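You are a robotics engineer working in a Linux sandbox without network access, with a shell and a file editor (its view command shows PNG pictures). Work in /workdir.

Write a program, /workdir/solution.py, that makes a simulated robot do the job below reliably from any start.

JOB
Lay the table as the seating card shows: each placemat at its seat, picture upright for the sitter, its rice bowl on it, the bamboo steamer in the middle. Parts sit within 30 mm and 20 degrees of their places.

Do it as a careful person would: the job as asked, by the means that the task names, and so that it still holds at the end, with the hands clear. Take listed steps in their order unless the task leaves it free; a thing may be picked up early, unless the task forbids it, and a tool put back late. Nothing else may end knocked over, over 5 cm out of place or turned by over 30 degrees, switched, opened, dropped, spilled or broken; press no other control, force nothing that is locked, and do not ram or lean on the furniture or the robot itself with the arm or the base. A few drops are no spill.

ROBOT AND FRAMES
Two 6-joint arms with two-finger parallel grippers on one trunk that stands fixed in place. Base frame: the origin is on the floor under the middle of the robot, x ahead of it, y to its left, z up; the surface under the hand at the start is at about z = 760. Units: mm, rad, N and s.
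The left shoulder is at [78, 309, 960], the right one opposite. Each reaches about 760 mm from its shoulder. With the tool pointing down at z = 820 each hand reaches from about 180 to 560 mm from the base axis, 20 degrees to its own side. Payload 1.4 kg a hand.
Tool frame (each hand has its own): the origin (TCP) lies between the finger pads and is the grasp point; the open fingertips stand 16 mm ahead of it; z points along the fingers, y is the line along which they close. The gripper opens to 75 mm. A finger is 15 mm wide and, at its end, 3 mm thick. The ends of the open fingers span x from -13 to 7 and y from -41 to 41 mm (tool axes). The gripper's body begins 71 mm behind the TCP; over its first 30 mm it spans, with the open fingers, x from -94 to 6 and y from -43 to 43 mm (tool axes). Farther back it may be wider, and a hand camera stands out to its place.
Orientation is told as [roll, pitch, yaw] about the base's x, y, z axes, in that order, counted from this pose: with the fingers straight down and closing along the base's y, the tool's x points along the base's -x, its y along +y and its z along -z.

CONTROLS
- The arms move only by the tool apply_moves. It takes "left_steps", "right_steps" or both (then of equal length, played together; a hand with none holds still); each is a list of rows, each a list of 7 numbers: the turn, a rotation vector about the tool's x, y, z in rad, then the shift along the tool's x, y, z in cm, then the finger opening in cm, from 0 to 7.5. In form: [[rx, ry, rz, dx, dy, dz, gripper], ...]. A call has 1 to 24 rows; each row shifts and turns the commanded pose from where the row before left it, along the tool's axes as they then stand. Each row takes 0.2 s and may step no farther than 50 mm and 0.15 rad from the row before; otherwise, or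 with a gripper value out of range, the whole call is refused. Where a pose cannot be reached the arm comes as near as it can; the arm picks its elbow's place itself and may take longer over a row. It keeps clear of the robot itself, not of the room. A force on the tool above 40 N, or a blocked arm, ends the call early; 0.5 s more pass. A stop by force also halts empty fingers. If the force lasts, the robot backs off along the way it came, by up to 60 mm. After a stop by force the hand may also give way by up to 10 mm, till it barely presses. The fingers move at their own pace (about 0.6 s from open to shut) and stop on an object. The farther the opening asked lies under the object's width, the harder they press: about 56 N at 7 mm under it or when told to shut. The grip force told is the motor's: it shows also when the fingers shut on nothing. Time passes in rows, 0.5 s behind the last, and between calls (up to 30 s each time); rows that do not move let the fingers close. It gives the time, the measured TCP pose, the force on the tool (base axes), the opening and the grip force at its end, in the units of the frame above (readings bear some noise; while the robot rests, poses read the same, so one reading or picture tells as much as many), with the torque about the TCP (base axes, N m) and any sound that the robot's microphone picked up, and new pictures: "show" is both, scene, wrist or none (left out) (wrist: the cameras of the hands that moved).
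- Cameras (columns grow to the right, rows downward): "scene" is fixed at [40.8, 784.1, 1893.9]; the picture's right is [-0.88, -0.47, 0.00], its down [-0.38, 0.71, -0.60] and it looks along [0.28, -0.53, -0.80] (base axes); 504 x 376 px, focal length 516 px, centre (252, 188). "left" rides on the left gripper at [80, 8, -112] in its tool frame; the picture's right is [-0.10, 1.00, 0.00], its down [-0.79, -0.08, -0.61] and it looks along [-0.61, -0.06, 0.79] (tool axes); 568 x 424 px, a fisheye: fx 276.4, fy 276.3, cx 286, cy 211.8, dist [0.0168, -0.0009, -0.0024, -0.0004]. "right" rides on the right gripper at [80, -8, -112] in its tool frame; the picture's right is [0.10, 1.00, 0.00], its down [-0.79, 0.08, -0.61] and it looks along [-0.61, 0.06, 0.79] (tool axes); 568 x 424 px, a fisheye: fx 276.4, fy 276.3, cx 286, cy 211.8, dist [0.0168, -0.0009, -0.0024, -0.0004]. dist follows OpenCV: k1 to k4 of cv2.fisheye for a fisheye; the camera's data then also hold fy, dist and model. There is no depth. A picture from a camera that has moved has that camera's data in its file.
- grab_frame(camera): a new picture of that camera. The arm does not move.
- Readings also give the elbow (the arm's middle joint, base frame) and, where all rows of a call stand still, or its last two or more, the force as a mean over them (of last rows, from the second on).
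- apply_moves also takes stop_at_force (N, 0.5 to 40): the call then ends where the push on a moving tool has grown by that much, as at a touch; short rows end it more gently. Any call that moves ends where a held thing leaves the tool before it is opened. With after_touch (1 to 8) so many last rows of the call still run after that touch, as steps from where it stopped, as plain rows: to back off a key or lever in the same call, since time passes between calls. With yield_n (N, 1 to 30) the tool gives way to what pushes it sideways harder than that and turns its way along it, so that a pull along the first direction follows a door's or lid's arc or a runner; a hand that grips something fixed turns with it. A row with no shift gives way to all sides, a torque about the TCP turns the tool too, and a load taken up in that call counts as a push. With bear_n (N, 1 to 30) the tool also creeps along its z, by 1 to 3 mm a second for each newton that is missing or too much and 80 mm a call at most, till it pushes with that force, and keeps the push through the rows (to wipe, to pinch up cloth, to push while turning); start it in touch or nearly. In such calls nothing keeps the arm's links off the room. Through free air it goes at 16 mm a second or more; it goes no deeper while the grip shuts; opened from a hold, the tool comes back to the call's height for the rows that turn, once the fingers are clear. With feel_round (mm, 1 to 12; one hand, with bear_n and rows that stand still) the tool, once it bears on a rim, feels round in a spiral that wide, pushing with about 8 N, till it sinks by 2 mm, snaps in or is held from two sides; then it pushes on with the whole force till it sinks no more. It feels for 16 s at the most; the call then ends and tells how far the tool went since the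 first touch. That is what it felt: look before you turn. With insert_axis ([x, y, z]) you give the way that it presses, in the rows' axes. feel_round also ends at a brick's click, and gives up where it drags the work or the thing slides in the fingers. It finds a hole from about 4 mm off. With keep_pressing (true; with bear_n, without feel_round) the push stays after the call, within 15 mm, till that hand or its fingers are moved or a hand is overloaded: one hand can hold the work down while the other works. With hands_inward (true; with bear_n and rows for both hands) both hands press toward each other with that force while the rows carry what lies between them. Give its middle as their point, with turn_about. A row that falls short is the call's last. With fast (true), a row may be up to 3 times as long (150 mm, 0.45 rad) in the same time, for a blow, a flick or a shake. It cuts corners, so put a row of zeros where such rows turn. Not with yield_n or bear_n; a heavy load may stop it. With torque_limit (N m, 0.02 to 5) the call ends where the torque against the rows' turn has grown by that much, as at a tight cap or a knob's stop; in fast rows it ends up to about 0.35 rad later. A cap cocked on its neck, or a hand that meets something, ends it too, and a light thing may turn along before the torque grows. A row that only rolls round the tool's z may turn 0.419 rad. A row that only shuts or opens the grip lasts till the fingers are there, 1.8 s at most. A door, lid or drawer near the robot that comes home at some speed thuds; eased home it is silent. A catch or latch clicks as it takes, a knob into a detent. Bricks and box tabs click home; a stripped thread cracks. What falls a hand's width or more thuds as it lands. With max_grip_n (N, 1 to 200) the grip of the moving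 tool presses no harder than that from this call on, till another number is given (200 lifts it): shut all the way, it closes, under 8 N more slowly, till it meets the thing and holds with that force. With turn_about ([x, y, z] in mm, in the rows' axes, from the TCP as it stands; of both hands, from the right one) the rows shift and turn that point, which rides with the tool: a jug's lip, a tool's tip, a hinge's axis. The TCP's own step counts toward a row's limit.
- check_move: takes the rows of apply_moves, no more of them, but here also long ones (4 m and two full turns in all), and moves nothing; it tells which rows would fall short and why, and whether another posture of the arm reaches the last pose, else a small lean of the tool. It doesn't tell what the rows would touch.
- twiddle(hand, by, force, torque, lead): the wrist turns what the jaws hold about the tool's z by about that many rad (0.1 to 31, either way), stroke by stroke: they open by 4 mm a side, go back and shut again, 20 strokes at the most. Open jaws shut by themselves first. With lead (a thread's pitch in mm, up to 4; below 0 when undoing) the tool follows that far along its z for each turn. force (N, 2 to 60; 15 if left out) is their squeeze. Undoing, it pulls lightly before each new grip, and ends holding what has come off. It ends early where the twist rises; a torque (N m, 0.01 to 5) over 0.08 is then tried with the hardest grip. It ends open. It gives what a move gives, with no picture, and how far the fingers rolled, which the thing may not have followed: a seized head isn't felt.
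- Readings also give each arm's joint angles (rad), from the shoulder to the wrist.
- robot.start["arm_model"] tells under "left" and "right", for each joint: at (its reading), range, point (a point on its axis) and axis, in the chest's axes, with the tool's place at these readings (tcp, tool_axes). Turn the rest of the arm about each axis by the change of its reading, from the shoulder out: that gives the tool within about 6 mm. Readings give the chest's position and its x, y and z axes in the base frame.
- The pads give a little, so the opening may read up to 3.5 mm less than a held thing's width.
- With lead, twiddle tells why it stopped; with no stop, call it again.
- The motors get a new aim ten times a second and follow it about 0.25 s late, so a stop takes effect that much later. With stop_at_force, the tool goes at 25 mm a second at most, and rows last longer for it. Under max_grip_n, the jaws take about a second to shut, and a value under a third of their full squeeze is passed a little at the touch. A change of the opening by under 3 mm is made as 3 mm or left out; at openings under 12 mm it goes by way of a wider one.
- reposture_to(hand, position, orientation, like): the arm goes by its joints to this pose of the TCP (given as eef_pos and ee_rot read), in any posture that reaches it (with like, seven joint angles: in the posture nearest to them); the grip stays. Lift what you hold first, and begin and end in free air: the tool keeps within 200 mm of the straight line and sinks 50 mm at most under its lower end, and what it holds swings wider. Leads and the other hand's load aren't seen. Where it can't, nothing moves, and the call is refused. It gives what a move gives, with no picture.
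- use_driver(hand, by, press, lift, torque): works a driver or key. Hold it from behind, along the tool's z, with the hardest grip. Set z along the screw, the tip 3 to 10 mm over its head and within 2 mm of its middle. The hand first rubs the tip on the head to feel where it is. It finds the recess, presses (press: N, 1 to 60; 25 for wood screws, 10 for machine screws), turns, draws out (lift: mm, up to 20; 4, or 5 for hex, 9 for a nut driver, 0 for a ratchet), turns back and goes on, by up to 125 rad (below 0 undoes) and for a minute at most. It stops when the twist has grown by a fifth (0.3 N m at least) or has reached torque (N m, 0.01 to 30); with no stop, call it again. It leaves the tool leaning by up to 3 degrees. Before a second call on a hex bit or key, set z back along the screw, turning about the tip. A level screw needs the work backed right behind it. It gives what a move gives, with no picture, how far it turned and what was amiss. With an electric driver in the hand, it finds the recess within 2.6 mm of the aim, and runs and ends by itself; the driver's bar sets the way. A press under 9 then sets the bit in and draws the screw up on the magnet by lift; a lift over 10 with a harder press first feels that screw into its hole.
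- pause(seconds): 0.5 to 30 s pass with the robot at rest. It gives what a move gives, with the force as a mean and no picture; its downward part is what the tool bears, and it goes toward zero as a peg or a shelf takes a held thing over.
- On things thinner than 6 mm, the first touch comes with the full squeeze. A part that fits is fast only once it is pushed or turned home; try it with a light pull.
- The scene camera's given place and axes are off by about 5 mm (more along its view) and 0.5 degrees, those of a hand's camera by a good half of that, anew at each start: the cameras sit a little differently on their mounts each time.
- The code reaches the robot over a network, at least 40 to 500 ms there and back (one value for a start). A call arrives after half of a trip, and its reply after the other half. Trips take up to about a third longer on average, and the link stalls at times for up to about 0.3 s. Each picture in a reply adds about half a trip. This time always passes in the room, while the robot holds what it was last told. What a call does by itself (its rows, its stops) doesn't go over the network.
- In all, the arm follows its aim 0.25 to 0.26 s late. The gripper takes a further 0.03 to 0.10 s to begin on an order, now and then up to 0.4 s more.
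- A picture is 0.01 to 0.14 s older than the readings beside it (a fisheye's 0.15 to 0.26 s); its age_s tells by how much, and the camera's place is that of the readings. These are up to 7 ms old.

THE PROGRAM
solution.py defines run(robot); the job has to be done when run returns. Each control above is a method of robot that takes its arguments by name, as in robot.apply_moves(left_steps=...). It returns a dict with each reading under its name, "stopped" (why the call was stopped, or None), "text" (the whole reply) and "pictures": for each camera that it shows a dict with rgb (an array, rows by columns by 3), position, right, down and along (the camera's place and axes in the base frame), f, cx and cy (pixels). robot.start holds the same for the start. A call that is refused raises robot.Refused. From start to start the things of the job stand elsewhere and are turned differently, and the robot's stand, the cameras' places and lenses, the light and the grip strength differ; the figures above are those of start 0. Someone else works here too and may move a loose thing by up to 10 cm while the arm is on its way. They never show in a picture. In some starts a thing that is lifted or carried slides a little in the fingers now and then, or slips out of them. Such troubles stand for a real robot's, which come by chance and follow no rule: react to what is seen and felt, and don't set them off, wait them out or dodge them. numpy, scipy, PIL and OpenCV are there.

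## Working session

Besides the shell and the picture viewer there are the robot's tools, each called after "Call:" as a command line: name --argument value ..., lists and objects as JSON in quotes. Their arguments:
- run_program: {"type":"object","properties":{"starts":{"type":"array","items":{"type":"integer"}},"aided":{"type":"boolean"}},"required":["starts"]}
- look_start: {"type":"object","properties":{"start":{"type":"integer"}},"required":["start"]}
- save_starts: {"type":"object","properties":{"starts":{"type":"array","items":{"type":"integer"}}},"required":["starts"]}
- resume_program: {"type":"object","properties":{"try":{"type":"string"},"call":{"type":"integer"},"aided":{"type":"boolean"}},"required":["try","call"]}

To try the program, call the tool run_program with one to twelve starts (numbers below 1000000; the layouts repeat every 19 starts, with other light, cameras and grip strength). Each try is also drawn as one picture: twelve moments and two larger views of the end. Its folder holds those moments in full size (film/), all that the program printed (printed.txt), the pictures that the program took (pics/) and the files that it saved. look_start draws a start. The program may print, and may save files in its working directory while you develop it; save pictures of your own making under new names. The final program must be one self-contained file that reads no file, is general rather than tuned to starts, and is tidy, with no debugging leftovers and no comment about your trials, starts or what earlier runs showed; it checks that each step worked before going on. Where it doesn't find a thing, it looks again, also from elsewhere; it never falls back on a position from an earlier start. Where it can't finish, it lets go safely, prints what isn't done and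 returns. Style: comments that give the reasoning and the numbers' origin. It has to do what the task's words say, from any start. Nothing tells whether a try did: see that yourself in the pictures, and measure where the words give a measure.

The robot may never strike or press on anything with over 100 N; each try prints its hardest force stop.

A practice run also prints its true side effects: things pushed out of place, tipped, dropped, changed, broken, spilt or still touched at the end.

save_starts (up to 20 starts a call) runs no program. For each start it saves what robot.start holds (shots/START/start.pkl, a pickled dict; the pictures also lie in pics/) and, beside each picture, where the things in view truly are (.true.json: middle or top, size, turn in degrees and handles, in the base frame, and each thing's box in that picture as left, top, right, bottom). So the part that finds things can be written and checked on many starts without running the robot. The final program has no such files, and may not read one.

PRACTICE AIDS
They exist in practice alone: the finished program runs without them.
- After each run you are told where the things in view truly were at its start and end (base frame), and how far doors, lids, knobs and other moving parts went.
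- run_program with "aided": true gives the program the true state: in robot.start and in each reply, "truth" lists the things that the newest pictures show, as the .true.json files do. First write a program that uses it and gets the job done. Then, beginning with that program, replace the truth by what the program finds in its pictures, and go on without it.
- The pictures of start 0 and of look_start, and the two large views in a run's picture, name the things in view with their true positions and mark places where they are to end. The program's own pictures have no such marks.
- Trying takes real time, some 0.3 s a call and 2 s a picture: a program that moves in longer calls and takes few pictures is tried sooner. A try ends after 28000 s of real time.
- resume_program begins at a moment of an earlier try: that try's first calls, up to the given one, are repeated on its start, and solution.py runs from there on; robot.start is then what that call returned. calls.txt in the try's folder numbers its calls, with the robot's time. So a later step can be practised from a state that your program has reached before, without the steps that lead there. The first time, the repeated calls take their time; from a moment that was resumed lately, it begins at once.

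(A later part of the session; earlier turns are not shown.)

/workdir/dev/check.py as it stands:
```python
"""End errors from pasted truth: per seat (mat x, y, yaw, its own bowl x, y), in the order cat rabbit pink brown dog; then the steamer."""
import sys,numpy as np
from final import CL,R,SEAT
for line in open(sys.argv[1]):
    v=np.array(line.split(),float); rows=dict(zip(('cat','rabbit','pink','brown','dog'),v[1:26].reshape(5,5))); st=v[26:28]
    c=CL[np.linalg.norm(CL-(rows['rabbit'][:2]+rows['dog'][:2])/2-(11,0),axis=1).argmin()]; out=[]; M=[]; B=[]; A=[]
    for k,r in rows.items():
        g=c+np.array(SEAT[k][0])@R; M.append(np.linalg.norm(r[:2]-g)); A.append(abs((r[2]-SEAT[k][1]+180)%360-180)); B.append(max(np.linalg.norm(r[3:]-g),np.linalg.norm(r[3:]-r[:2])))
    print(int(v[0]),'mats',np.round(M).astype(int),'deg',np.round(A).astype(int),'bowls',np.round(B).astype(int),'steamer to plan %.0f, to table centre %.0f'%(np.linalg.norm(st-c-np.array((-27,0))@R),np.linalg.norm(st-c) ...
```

```bash
cd /workdir; cat runs/043_start105/printed.txt; ls runs/043_start105; ls runs/043_start105/pics | head -100; cat dev/ends.py
```

```text
Next: park a bowl, [492. 299.] to [298. 320.]
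Next: park a steamer, [ 510. -367.] to [ 306. -340.]
Next: park a steamer, [ 360. -312.] to [ 305. -320.]
Could not park a steamer: right arm: out of reach
Next: park a steamer, [ 362. -279.] to [ 302. -280.]
Could not park a steamer: right arm: stopped in row 2 (right hand): the held thing left the tool; the commanded pose is now the measured one
Next: park a steamer, [ 361. -320.] to [ 305. -320.]
Next: park a steamer, [ 362. -324.] to [ 305. -330.]
Could not park a steamer: right arm: stopped in row 2 (right hand): the held thing left the tool; the commanded pose is now the measured one
Next: park a steamer, [ 362. -319.] to [ 305. -320.]
Next: park a steamer, [ 360. -354.] to [ 306. -340.]
Next: park a steamer, [ 359. -338.] to [ 306. -340.]
Could not park a steamer: right arm: stopped in row 4 (right hand): the held thing left the tool; the commanded pose is now the measured one
Next: park a steamer, [ 357. -326.] to [ 305. -330.]
Next: park a steamer, [ 359. -304.] to [ 304. -310.]
Next: park a steamer, [ 357. -276.] to [ 302. -280.]
Could not park a steamer: right arm: out of reach
Next: peel a mat off, [483. -29.] to [346.   8.]
Next: peel a mat off, [449. -27.] to [375.  15.]
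Next: peel a mat off, [400.  -9.] to [350.   7.]
Next: skim a mat off, [532.  80.] to [510. 111.]
Next: skim a mat off, [531.  83.] to [509. 114.]
Next: peel a mat off, [501. 126.] to [479. 279.]
Next: drag a mat to its seat, [477. 276.] to [479. 473.]
Next: drag a mat to its seat, [532.  92.] to [645. 262.]
Next: drag a mat to its seat, [463. 463.] to [479. 473.]
Next: peel a mat off, [522. -93.] to [542.  80.]
Next: peel a mat off, [549. -91.] to [ 604. -277.]
Next: drag a mat to its seat, [ 616. -293.] to [ 535. -512.]
Next: drag a mat aside, [356.  13.] to [451.  99.]
Next: drag a mat to its seat, [ 502. -112.] to [368. -34.]
Next: turn a mat, [340. -22.] to [278. -31.]
Next: turn a mat, [289. -35.] to [306.  10.]
Next: drag a mat to its seat, [304.   9.] to [279. -33.]
Next: drag a mat to its seat, [481. 116.] to [ 622. -319.]
Next: drag a mat to its seat, [ 619. -320.] to [ 670. -295.]
Next: set a bowl in its place, [ 262. -516.] to [ 672. -287.]
Next: set a bowl in its place, [285. 320.] to [644. 260.]
Next: set a bowl in its place, [215. 411.] to [478. 471.]
Next: set a bowl in its place, [267. 177.] to [281. -32.]
Next: set a steamer in its place, [ 335. -227.] to [499. -21.]
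Not done: 1 bowl not found
calls.txt
film
film.png
pics
printed.txt
solution.py
000_left.json
000_left.png
000_right.json
000_right.png
000_scene.json
000_scene.png
003_left.json
003_left.png
006_left.json
006_left.png
009_right.json
009_right.png
012_right.json
012_right.png
014_right.json
014_right.png
018_left.json
018_left.png
021_left.json
021_left.png
023_left.json
023_left.png
026_left.json
026_left.png
030_right.json
030_right.png
032_right.json
032_right.png
035_right.json
035_right.png
037_right.json
037_right.png
041_left.json
041_left.png
044_left.json
044_left.png
048_right.json
048_right.png
052_left.json
052_left.png
069_left.json
069_left.png
072_left.json
072_left.png
074_left.json
074_left.png
077_left.json
077_left.png
079_left.json
079_left.png
083_right.json
083_right.png
085_right.json
085_right.png
088_right.json
088_right.png
090_right.json
090_right.png
094_left.json
094_left.png
097_right.json
097_right.png
100_right.json
100_right.png
116_right.json
116_right.png
119_left.json
119_left.png
122_left.json
122_left.png
124_left.json
124_left.png
126_left.json
126_left.png
130_right.json
130_right.png
132_right.json
132_right.png
134_right.json
134_right.png
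137_right.json
137_right.png
140_left.json
140_left.png
144_right.json
144_right.png
146_right.json
146_right.png
165_right.json
165_right.png
168_left.json
168_left.png
171_left.json
171_left.png
173_left.json
173_left.png
175_left.json
175_left.png
178_right.json
178_right.png
import cv2,glob,sys,numpy as np
t=[]
for d in sorted(glob.glob(f'/workdir/runs/{sys.argv[1]}_start*'),key=lambda d:int(d.split('start')[1])):
    im=cv2.imread(sorted(glob.glob(d+'/film/*.png'))[-1]); im=cv2.resize(im,(440,328)); cv2.putText(im,d.split('_')[-1],(4,18),0,.6,(0,255,255),2); t.append(im)
while len(t)%4: t.append(t[0]*0)
cv2.imwrite('/tmp/v.png',np.vstack([np.hstack(t[i:i+4]) for i in range(0,len(t),4)]))
```

```bash
cd /workdir; cat > dev/end043.txt <<'E'
106 281 -18 -87 283 -9 479 480 -172 475 480 647 273 86 645 275 679 -275 86 675 -268 535 -518 5 534 -514 495 -6
107 285 -83 -87 286 -74 479 432 -176 471 430 651 240 88 643 233 682 -331 90 672 -331 536 -561 -6 534 -558 501 -70
108 282 -76 -86 280 -75 477 431 -172 478 429 652 220 96 650 219 678 -336 99 680 -336 543 -557 2 539 -568 506 -57
109 278 -59 -85 277 -72 476 428 -171 469 434 641 217 96 631 224 669 -333 91 681 -338 537 -559 -3 530 -550 497 -67
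110 330 -23 -94 329 -15 529 481 175 520 489 698 272 93 693 268 722 -291 92 720 -282 586 -510 -2 575 -512 546 -14
111 285 -42 -78 275 -37 474 474 -173 468 476 644 263 93 642 271 668 -273 96 667 -285 538 -501 -6 526 -499 500 -24
112 274 -81 -82 271 -73 472 444 -178 465 440 641 219 90 638 222 688 -332 99 684 -334 534 -553 5 522 -558 499 -70
113 278 22 -82 276 32 475 524 177 473 528 645 321 87 643 324 671 -226 102 670 -220 535 -457 -6 531 -451 491 44
E
cd dev; python3 check.py end043.txt; cd ..; python3 dev/ends.py 043
```

```text
106 mats [11  2  4  8  8] deg [0 5 7 7 2] bowls [20  5  6 16  5] steamer to plan 11, to table centre 27
107 mats [ 5  5 22  3  4] deg [0 1 5 3 9] bowls [ 9 12 16 10  7] steamer to plan 6, to table centre 21
108 mats [4 6 3 4 6] deg [1 5 3 6 1] bowls [ 5  4  2  2 12] steamer to plan 15, to table centre 18
109 mats [21  6  9 12  4] deg [2 6 3 2 6] bowls [13 15 19 13 15] steamer to plan 2, to table centre 25
110 mats [ 4  2  3 12  2] deg [7 8 0 1 5] bowls [11 12  6  9 11] steamer to plan 5, to table centre 22
111 mats [14  9  7 15 10] deg [9 4 0 3 9] bowls [11 13  8 12 17] steamer to plan 10, to table centre 22
112 mats [ 7 19  8  7 10] deg [5 1 3 6 2] bowls [12 21 12  4 18] steamer to plan 5, to table centre 23
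113 mats [ 6 14  6  8  4] deg [5 6 6 9 9] bowls [10 11  5 11  7] steamer to plan 4, to table centre 29
```

View /tmp/v.png

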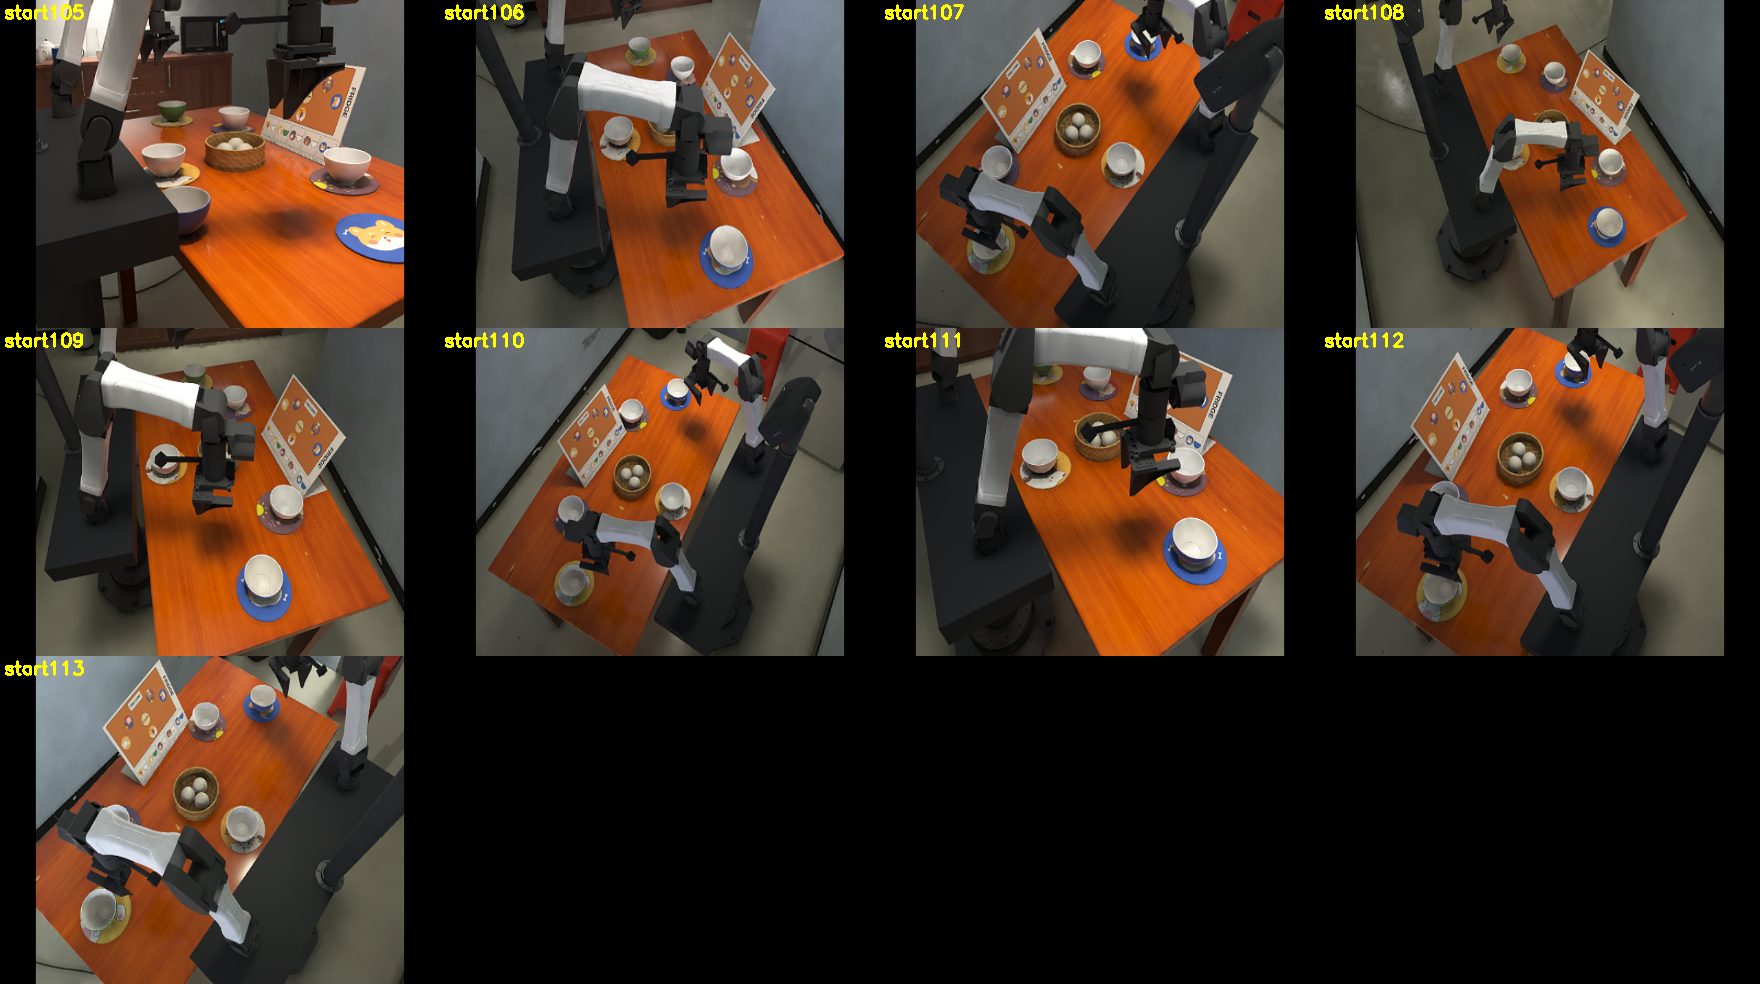

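View /workdir/runs/043_start105/film.png

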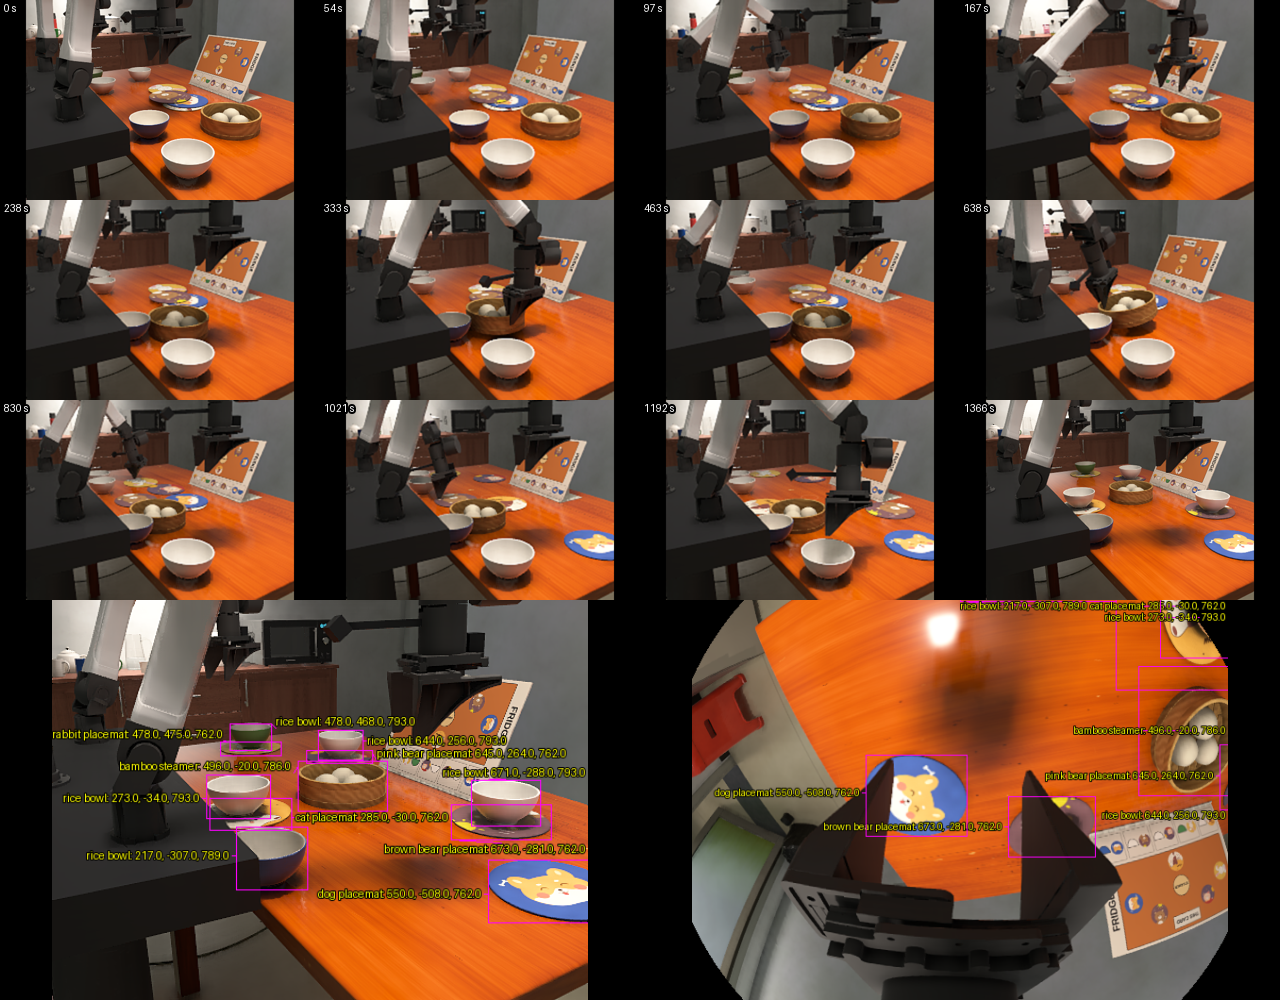

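```bash
cd /workdir; cat dev/rv.py; cat dev/src/p7*.py; head -70 runs/043_start105/calls.txt | cut -c1-160
```

```text
import sys,glob,pickle,json
from types import SimpleNamespace as NS
def DBG(*a): pass
exec(''.join(open(f).read() for f in sorted(glob.glob('/workdir/dev/src/p*.py'))))
np.set_printoptions(precision=2,suppress=True,linewidth=220)
def load(run): return pickle.load(open(f'/workdir/runs/{run}/log.pkl','rb'))
def rawpic(run,e):
    for f in sorted(glob.glob(f'/workdir/runs/{run}/pics/*_{e["hand"]}.json')):
        j=json.load(open(f))
        if norm(np.array(j['position'])-e['pic']['position'])<0.06: return cv2.imread(f[:-5]+'.png')[...,::-1]
def mkview(e,rgb=None,bias=None):
    p=dict(e['pic']); p['rgb']=cv2.imdecode(p['rgb'],1) if rgb is None else rgb
    return View(p,NS(hand=e['hand'],rot=e['rot'],pos=e['pos'],bias=e['bias'] if bias is None else bias))
def logview(e,rgb=None):
    v=mkview(e,rgb); table=Table(e['table'])
    if e['tag']=='look_from':
        if not v.rolled: v.doubt=UNROLLED_DOUBT
        fit_views([v],table)
    return v,table,Card(*e['card'])
def survey_views(run,L=None):
    L=L or load(run); out=[]
    def pic(n):
        j=json.load(open(f'/workdir/runs/{run}/pics/000_{n}.json')); j['rgb']=cv2.imread(f'/workdir/runs/{run}/pics/000_{n}.png')[...,::-1]; return j
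    out.append(View(pic('scene')))
    for hand in SIDE:
        e=next(e for e in L if e['hand']==hand); p=e['pic']; A=np.array([p['right'],p['down'],p['along']]); j=pic(hand); B=np.array([j['right'],j['down'],j['along']])
        rot=B.T@A@e['rot']; pos=np.array(j['position'])+B.T@A@(e['pos']-p['position'])
        out.append(View(j,NS(hand=hand,rot=rot,pos=pos,bias=np.zeros(6))))
    for e in L:
        if e['tag']=='survey_table': out.append(mkview(e,rawpic(run,e),np.zeros(6)))
    return out
# ---------------------------------------------------------------- looking

CAMERA = np.array([80.0, 0.0, -112.0])     # the camera's place in tool axes
FREE_VIEW = 0.22                           # the fingers leave the view free around this angle off their axis
# As measured, how much the camera's error changes from pose to pose (mm and rad): most of it is sideways.
UNROLLED_DOUBT = np.array([2.2, 8.0, 2.8, 0.0095, 0.008, 0.0055])


def look_pose(arm, xy, height=330.0, roll=0.0):
    """A pose from which the camera sees xy clear of the fingers, from as nearly overhead as the arm reaches."""
    out = xy - shoulder(arm.hand)
    azimuth = np.clip(bearing(out), -1.2, 1.2)
    spot = at_height(shoulder(arm.hand) + max(norm(out), 260) * towards(azimuth), TOP)
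    rot = pointing(azimuth, np.arange(0.03, 1.0, 0.03), roll)
    sight = rot @ [-np.sin(FREE_VIEW), 0, np.cos(FREE_VIEW)]
    pos, rot = spot + sight * height / sight[:, 2:] - rot @ CAMERA, rot @ turn(-arm.bias[3:] @ about(2, roll))
    best = reaches(arm.hand, pos, rot).argmax()
    return pos[best], rot[best]


def card_pose(arm, card, distance):
    """A pose from which the camera sees the card's plan and legend, over whatever stands before it."""
    face = card.on_plan(np.array([-105.0, -45.0]))
    azimuth, dip = bearing(face[:2] - shoulder(arm.hand)), 0.45
    rot = pointing(azimuth, QUARTER - dip - FREE_VIEW, 0.0)
    pos = face - np.arange(distance, 700, 10)[:, None] * at_height(np.cos(dip) * towards(azimuth), -np.sin(dip))
    pos, rot = pos - rot @ CAMERA, rot @ turn(-arm.bias[3:])
    return pos[reaches(arm.hand, pos, rot).argmax()], rot


class Observer:
    """Moves the hand cameras about and keeps the map."""

    def __init__(self, robot):
        self.robot = robot
        self.arms = {hand: Arm(robot, hand) for hand in SIDE}
        self.busy = set(SIDE)        # hands that are not at rest
        self.scene = None
        self.card_view = None        # the hand, pose and camera correction with which the card was read

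    def rest(self, hands):
        for arm in (self.arms[hand] for hand in sorted(hands)):
            arm.travel(look_pose(arm, shoulder(arm.hand) + 330 * towards(0.3 * SIDE[arm.hand])), 75)
        self.busy = self.busy - hands

    def picture(self, hand, pose):
        """Get the other arm out of the way, go to the pose with open fingers and take a picture."""
        self.rest(self.busy - {hand})
        self.busy = {hand}
        self.arms[hand].travel(pose, 75)
        return View(self.robot.grab_frame(camera=hand)["pictures"][hand], self.arms[hand])

    def look_from(self, hand, pose):
        view = self.picture(hand, pose)
        if not view.rolled:
            view.doubt = UNROLLED_DOUBT
        fit_views([view], self.scene.table)
        if not view.rolled:
            self.arms[hand].bias = view.bias + 0.2 * view.change
        self.scene.note(view)

    def hand_for(self, xy):
        return min(SIDE, key=lambda hand: norm(xy - shoulder(hand)) - 100 * (hand in self.busy))

    def look(self, xy, hand=None):
        hand = hand or self.hand_for(xy)
        self.look_from(hand, look_pose(self.arms[hand], xy))

    def look_closely(self, mat, hand, first_roll=QUARTER):
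        """Rolled a quarter turn the camera gets farther out, where it sees the least sliver of a lower mat."""
        for thing in [mat] + mat.below:
            thing.doubt = GOOD + 3
        poses = [look_pose(self.arms[hand], mat.xy, 270, roll) for roll in (first_roll, -first_roll)]
        poses = [pose for pose in poses if reaches(hand, *pose) and self.scene.headroom(*pose, 75) > 30]
        self.look_from(hand, poses[0] if poses else look_pose(self.arms[hand], mat.xy))

    def inspect(self, thing, hand=None):
        if thing.kind == "mat" and (thing.below or self.scene.missing("mat")):
            self.look_closely(thing, hand or self.hand_for(thing.xy))
        else:
            self.look(thing.xy, hand)
        thing.fresh = True

    def search(self, enough):
        """Look over the whole table, at the bowls from the side and closely at the mats, till enough is known."""
        scene = self.scene
        aside = [bowl.xy - (0, 320 * SIDE[nearer_hand(bowl.xy)]) for bowl in scene.all("bowl") if not bowl.tints]
        sweep = [scene.table.to_base(np.array([x, side * y]))
                 for side in (1, -1) for x, y in ((-220, 130), (-200, 450), (130, 450), (100, 130))]
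        for xy in aside * (not scene.missing("bowl")) + sweep:
            if not enough():
                self.look(xy)
        for roll in (-QUARTER, QUARTER):
            for mat in scene.all("mat"):
                if not enough() and not scene.above(mat):
                    self.look_closely(mat, nearer_hand(mat.xy * (1, roll if abs(mat.xy[1]) < 100 else 1)), roll)

    def survey_table(self):
        """Fit the table, and how each camera is off, to views that show its ends and its far edge."""
        pictures = self.robot.start["pictures"]
        views = [View(pictures["scene"])] + [View(pictures[hand], arm) for hand, arm in self.arms.items()]
        for spots in (((480, 430), (640, 0)), ((650, 450), (350, 500), (700, 150))):
            views += [self.picture(hand, look_pose(arm, np.array([x, y * SIDE[hand]])))
                      for hand, arm in self.arms.items() for x, y in spots]
            table = fit_views(views)
            DBG("table", table.middle, np.degrees(table.yaw), table.size, [list(v.edges) for v in views])
            # A hand sees 7 or 8 edges in its first three views; with fewer than 5 its camera's error isn't sure.
            counts = [sum(len(view.edges) for view in views if view.hand == hand) for hand in SIDE]
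            if min(counts) >= 5 and max(view.strain(table) for view in views) < 35:
                for view in views[1:]:
                    self.arms[view.hand].bias = view.bias
                return table, views[1:]
        raise Hindered("the table's edges were not found")

    def survey(self):
        """Find the table, read the card and make the first map."""
        table, views = self.survey_table()
        glimpsed = next(filter(None, (find_card(view, table) for view in views[::-1])), None)
        along_far_edge = [Card(table.to_base(np.array([250, y])), table.yaw) for y in (0, 350, -350)]
        for card in [glimpsed] * bool(glimpsed) + along_far_edge:
            for distance in (470, 530, 400):
                for hand in sorted(SIDE, key=lambda hand: hand != nearer_hand(card.xy)):
                    pose = card_pose(self.arms[hand], card, distance)
                    view = self.picture(hand, pose)
                    fit_views([view], table)
                    found = find_card(view, table)
                    plan = found and read_card(view, found, table)
                    DBG("card view", hand, distance, list(view.edges), found and (found.xy, np.degrees(found.yaw)), bool(plan))
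                    if plan:
                        self.scene = Scene(table, found, *plan)
                        self.card_view = hand, pose, view.bias + view.change
                        for earlier in views:
                            self.scene.note(earlier)
                        return
                    card = found or card
        raise Hindered("the card could not be read")

    def follow_card(self, expected):
        """Measure the card as it was first measured, so that the errors cancel."""
        hand, pose, bias = self.card_view
        for rise in (0, 15, -15):
            view = self.picture(hand, (pose[0] + rise * UP, pose[1]))
            view.bias = bias
            view.shift_pose(np.zeros(6))
            found = find_card(view, self.scene.table)
            DBG("  card", found and (found.xy, np.degrees(found.yaw)), "expected", expected.xy, np.degrees(expected.yaw))
            if found:
                break
        self.scene.card = found or expected
        return bool(found)

    def last_look(self, hand, pose, thing):
        """From just above: how far from its place on the map the hand finds a thing; None if anything was moved."""
        scene = self.scene
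        view = self.picture(hand, pose)
        near = [seen for seen in scene.tall_in(view) if norm(seen.xy - pose[0][:2]) < 210 and seen.doubt < GOOD + 4]
        same = pair_up(near, scene.tall())
        offsets = {known: seen.xy - known.xy for seen, known in same.items()}
        DBG("  hover", [(seen.kind, seen.xy, round(seen.doubt)) for seen in near], offsets.get(thing))
        if any(seen.doubt < GOOD and (seen not in same or norm(offsets[same[seen]]) > 25) for seen in near):
            return None
        if thing and thing.kind == "mat":
            points = at_height(thing.xy + RADII[:-2, None, None] * towards(AROUND), TOP + MAT_H)
            bare = (view.sample(view.wood, points) > 0.8)[view.sample(view.clear, points) > 0]
            DBG("  bare", bare.size, bare.sum())
            return None if bare.sum() > 60 + 0.2 * bare.size else np.zeros(2)
        return offsets.get(thing) if thing else np.zeros(2)


1 2.0 s apply_moves
2 3.8 s apply_moves
3 3.8 s grab_frame
4 6.6 s apply_moves
5 6.7 s grab_frame
6 9.5 s apply_moves
7 10.9 s apply_moves
8 11.0 s grab_frame
9 13.8 s apply_moves
10 13.8 s grab_frame
11 16.5 s apply_moves
12 16.6 s grab_frame
13 32.0 s apply_moves
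14 34.7 s apply_moves
15 34.8 s grab_frame
16 39.4 s apply_moves
17 39.5 s grab_frame
18 43.4 s apply_moves
19 43.5 s grab_frame
20 47.0 s apply_moves
21 47.1 s grab_frame
22 51.1 s apply_moves
23 53.5 s apply_moves
24 53.6 s grab_frame
25 58.3 s apply_moves
26 58.4 s grab_frame
27 61.7 s apply_moves
28 61.8 s grab_frame
29 65.2 s apply_moves
30 65.2 s grab_frame
31 69.3 s apply_moves
32 72.4 s apply_moves
33 72.6 s grab_frame
34 77.6 s apply_moves
35 77.7 s grab_frame
36 81.8 s apply_moves
37 84.8 s apply_moves
38 84.9 s grab_frame
39 89.6 s apply_moves
40 91.4 s apply_moves
41 91.4 s grab_frame
42 93.6 s apply_moves
43 94.4 s apply_moves
44 96.5 s apply_moves
45 99.7 s apply_moves
46 100.5 s apply_moves
47 102.0 s apply_moves
48 105.2 s apply_moves
49 106.5 s apply_moves
50 108.5 s apply_moves
51 109.5 s apply_moves
52 110.8 s apply_moves
53 111.8 s apply_moves
54 113.4 s apply_moves
55 113.4 s grab_frame
56 117.3 s apply_moves
57 117.3 s grab_frame
58 121.7 s apply_moves
59 121.8 s grab_frame
60 125.6 s apply_moves
61 125.6 s grab_frame
62 129.2 s apply_moves
63 129.2 s grab_frame
64 133.3 s apply_moves
65 135.7 s apply_moves
66 135.8 s grab_frame
67 140.3 s apply_moves
68 140.3 s grab_frame
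69 143.6 s apply_moves
70 143.7 s grab_frame
```

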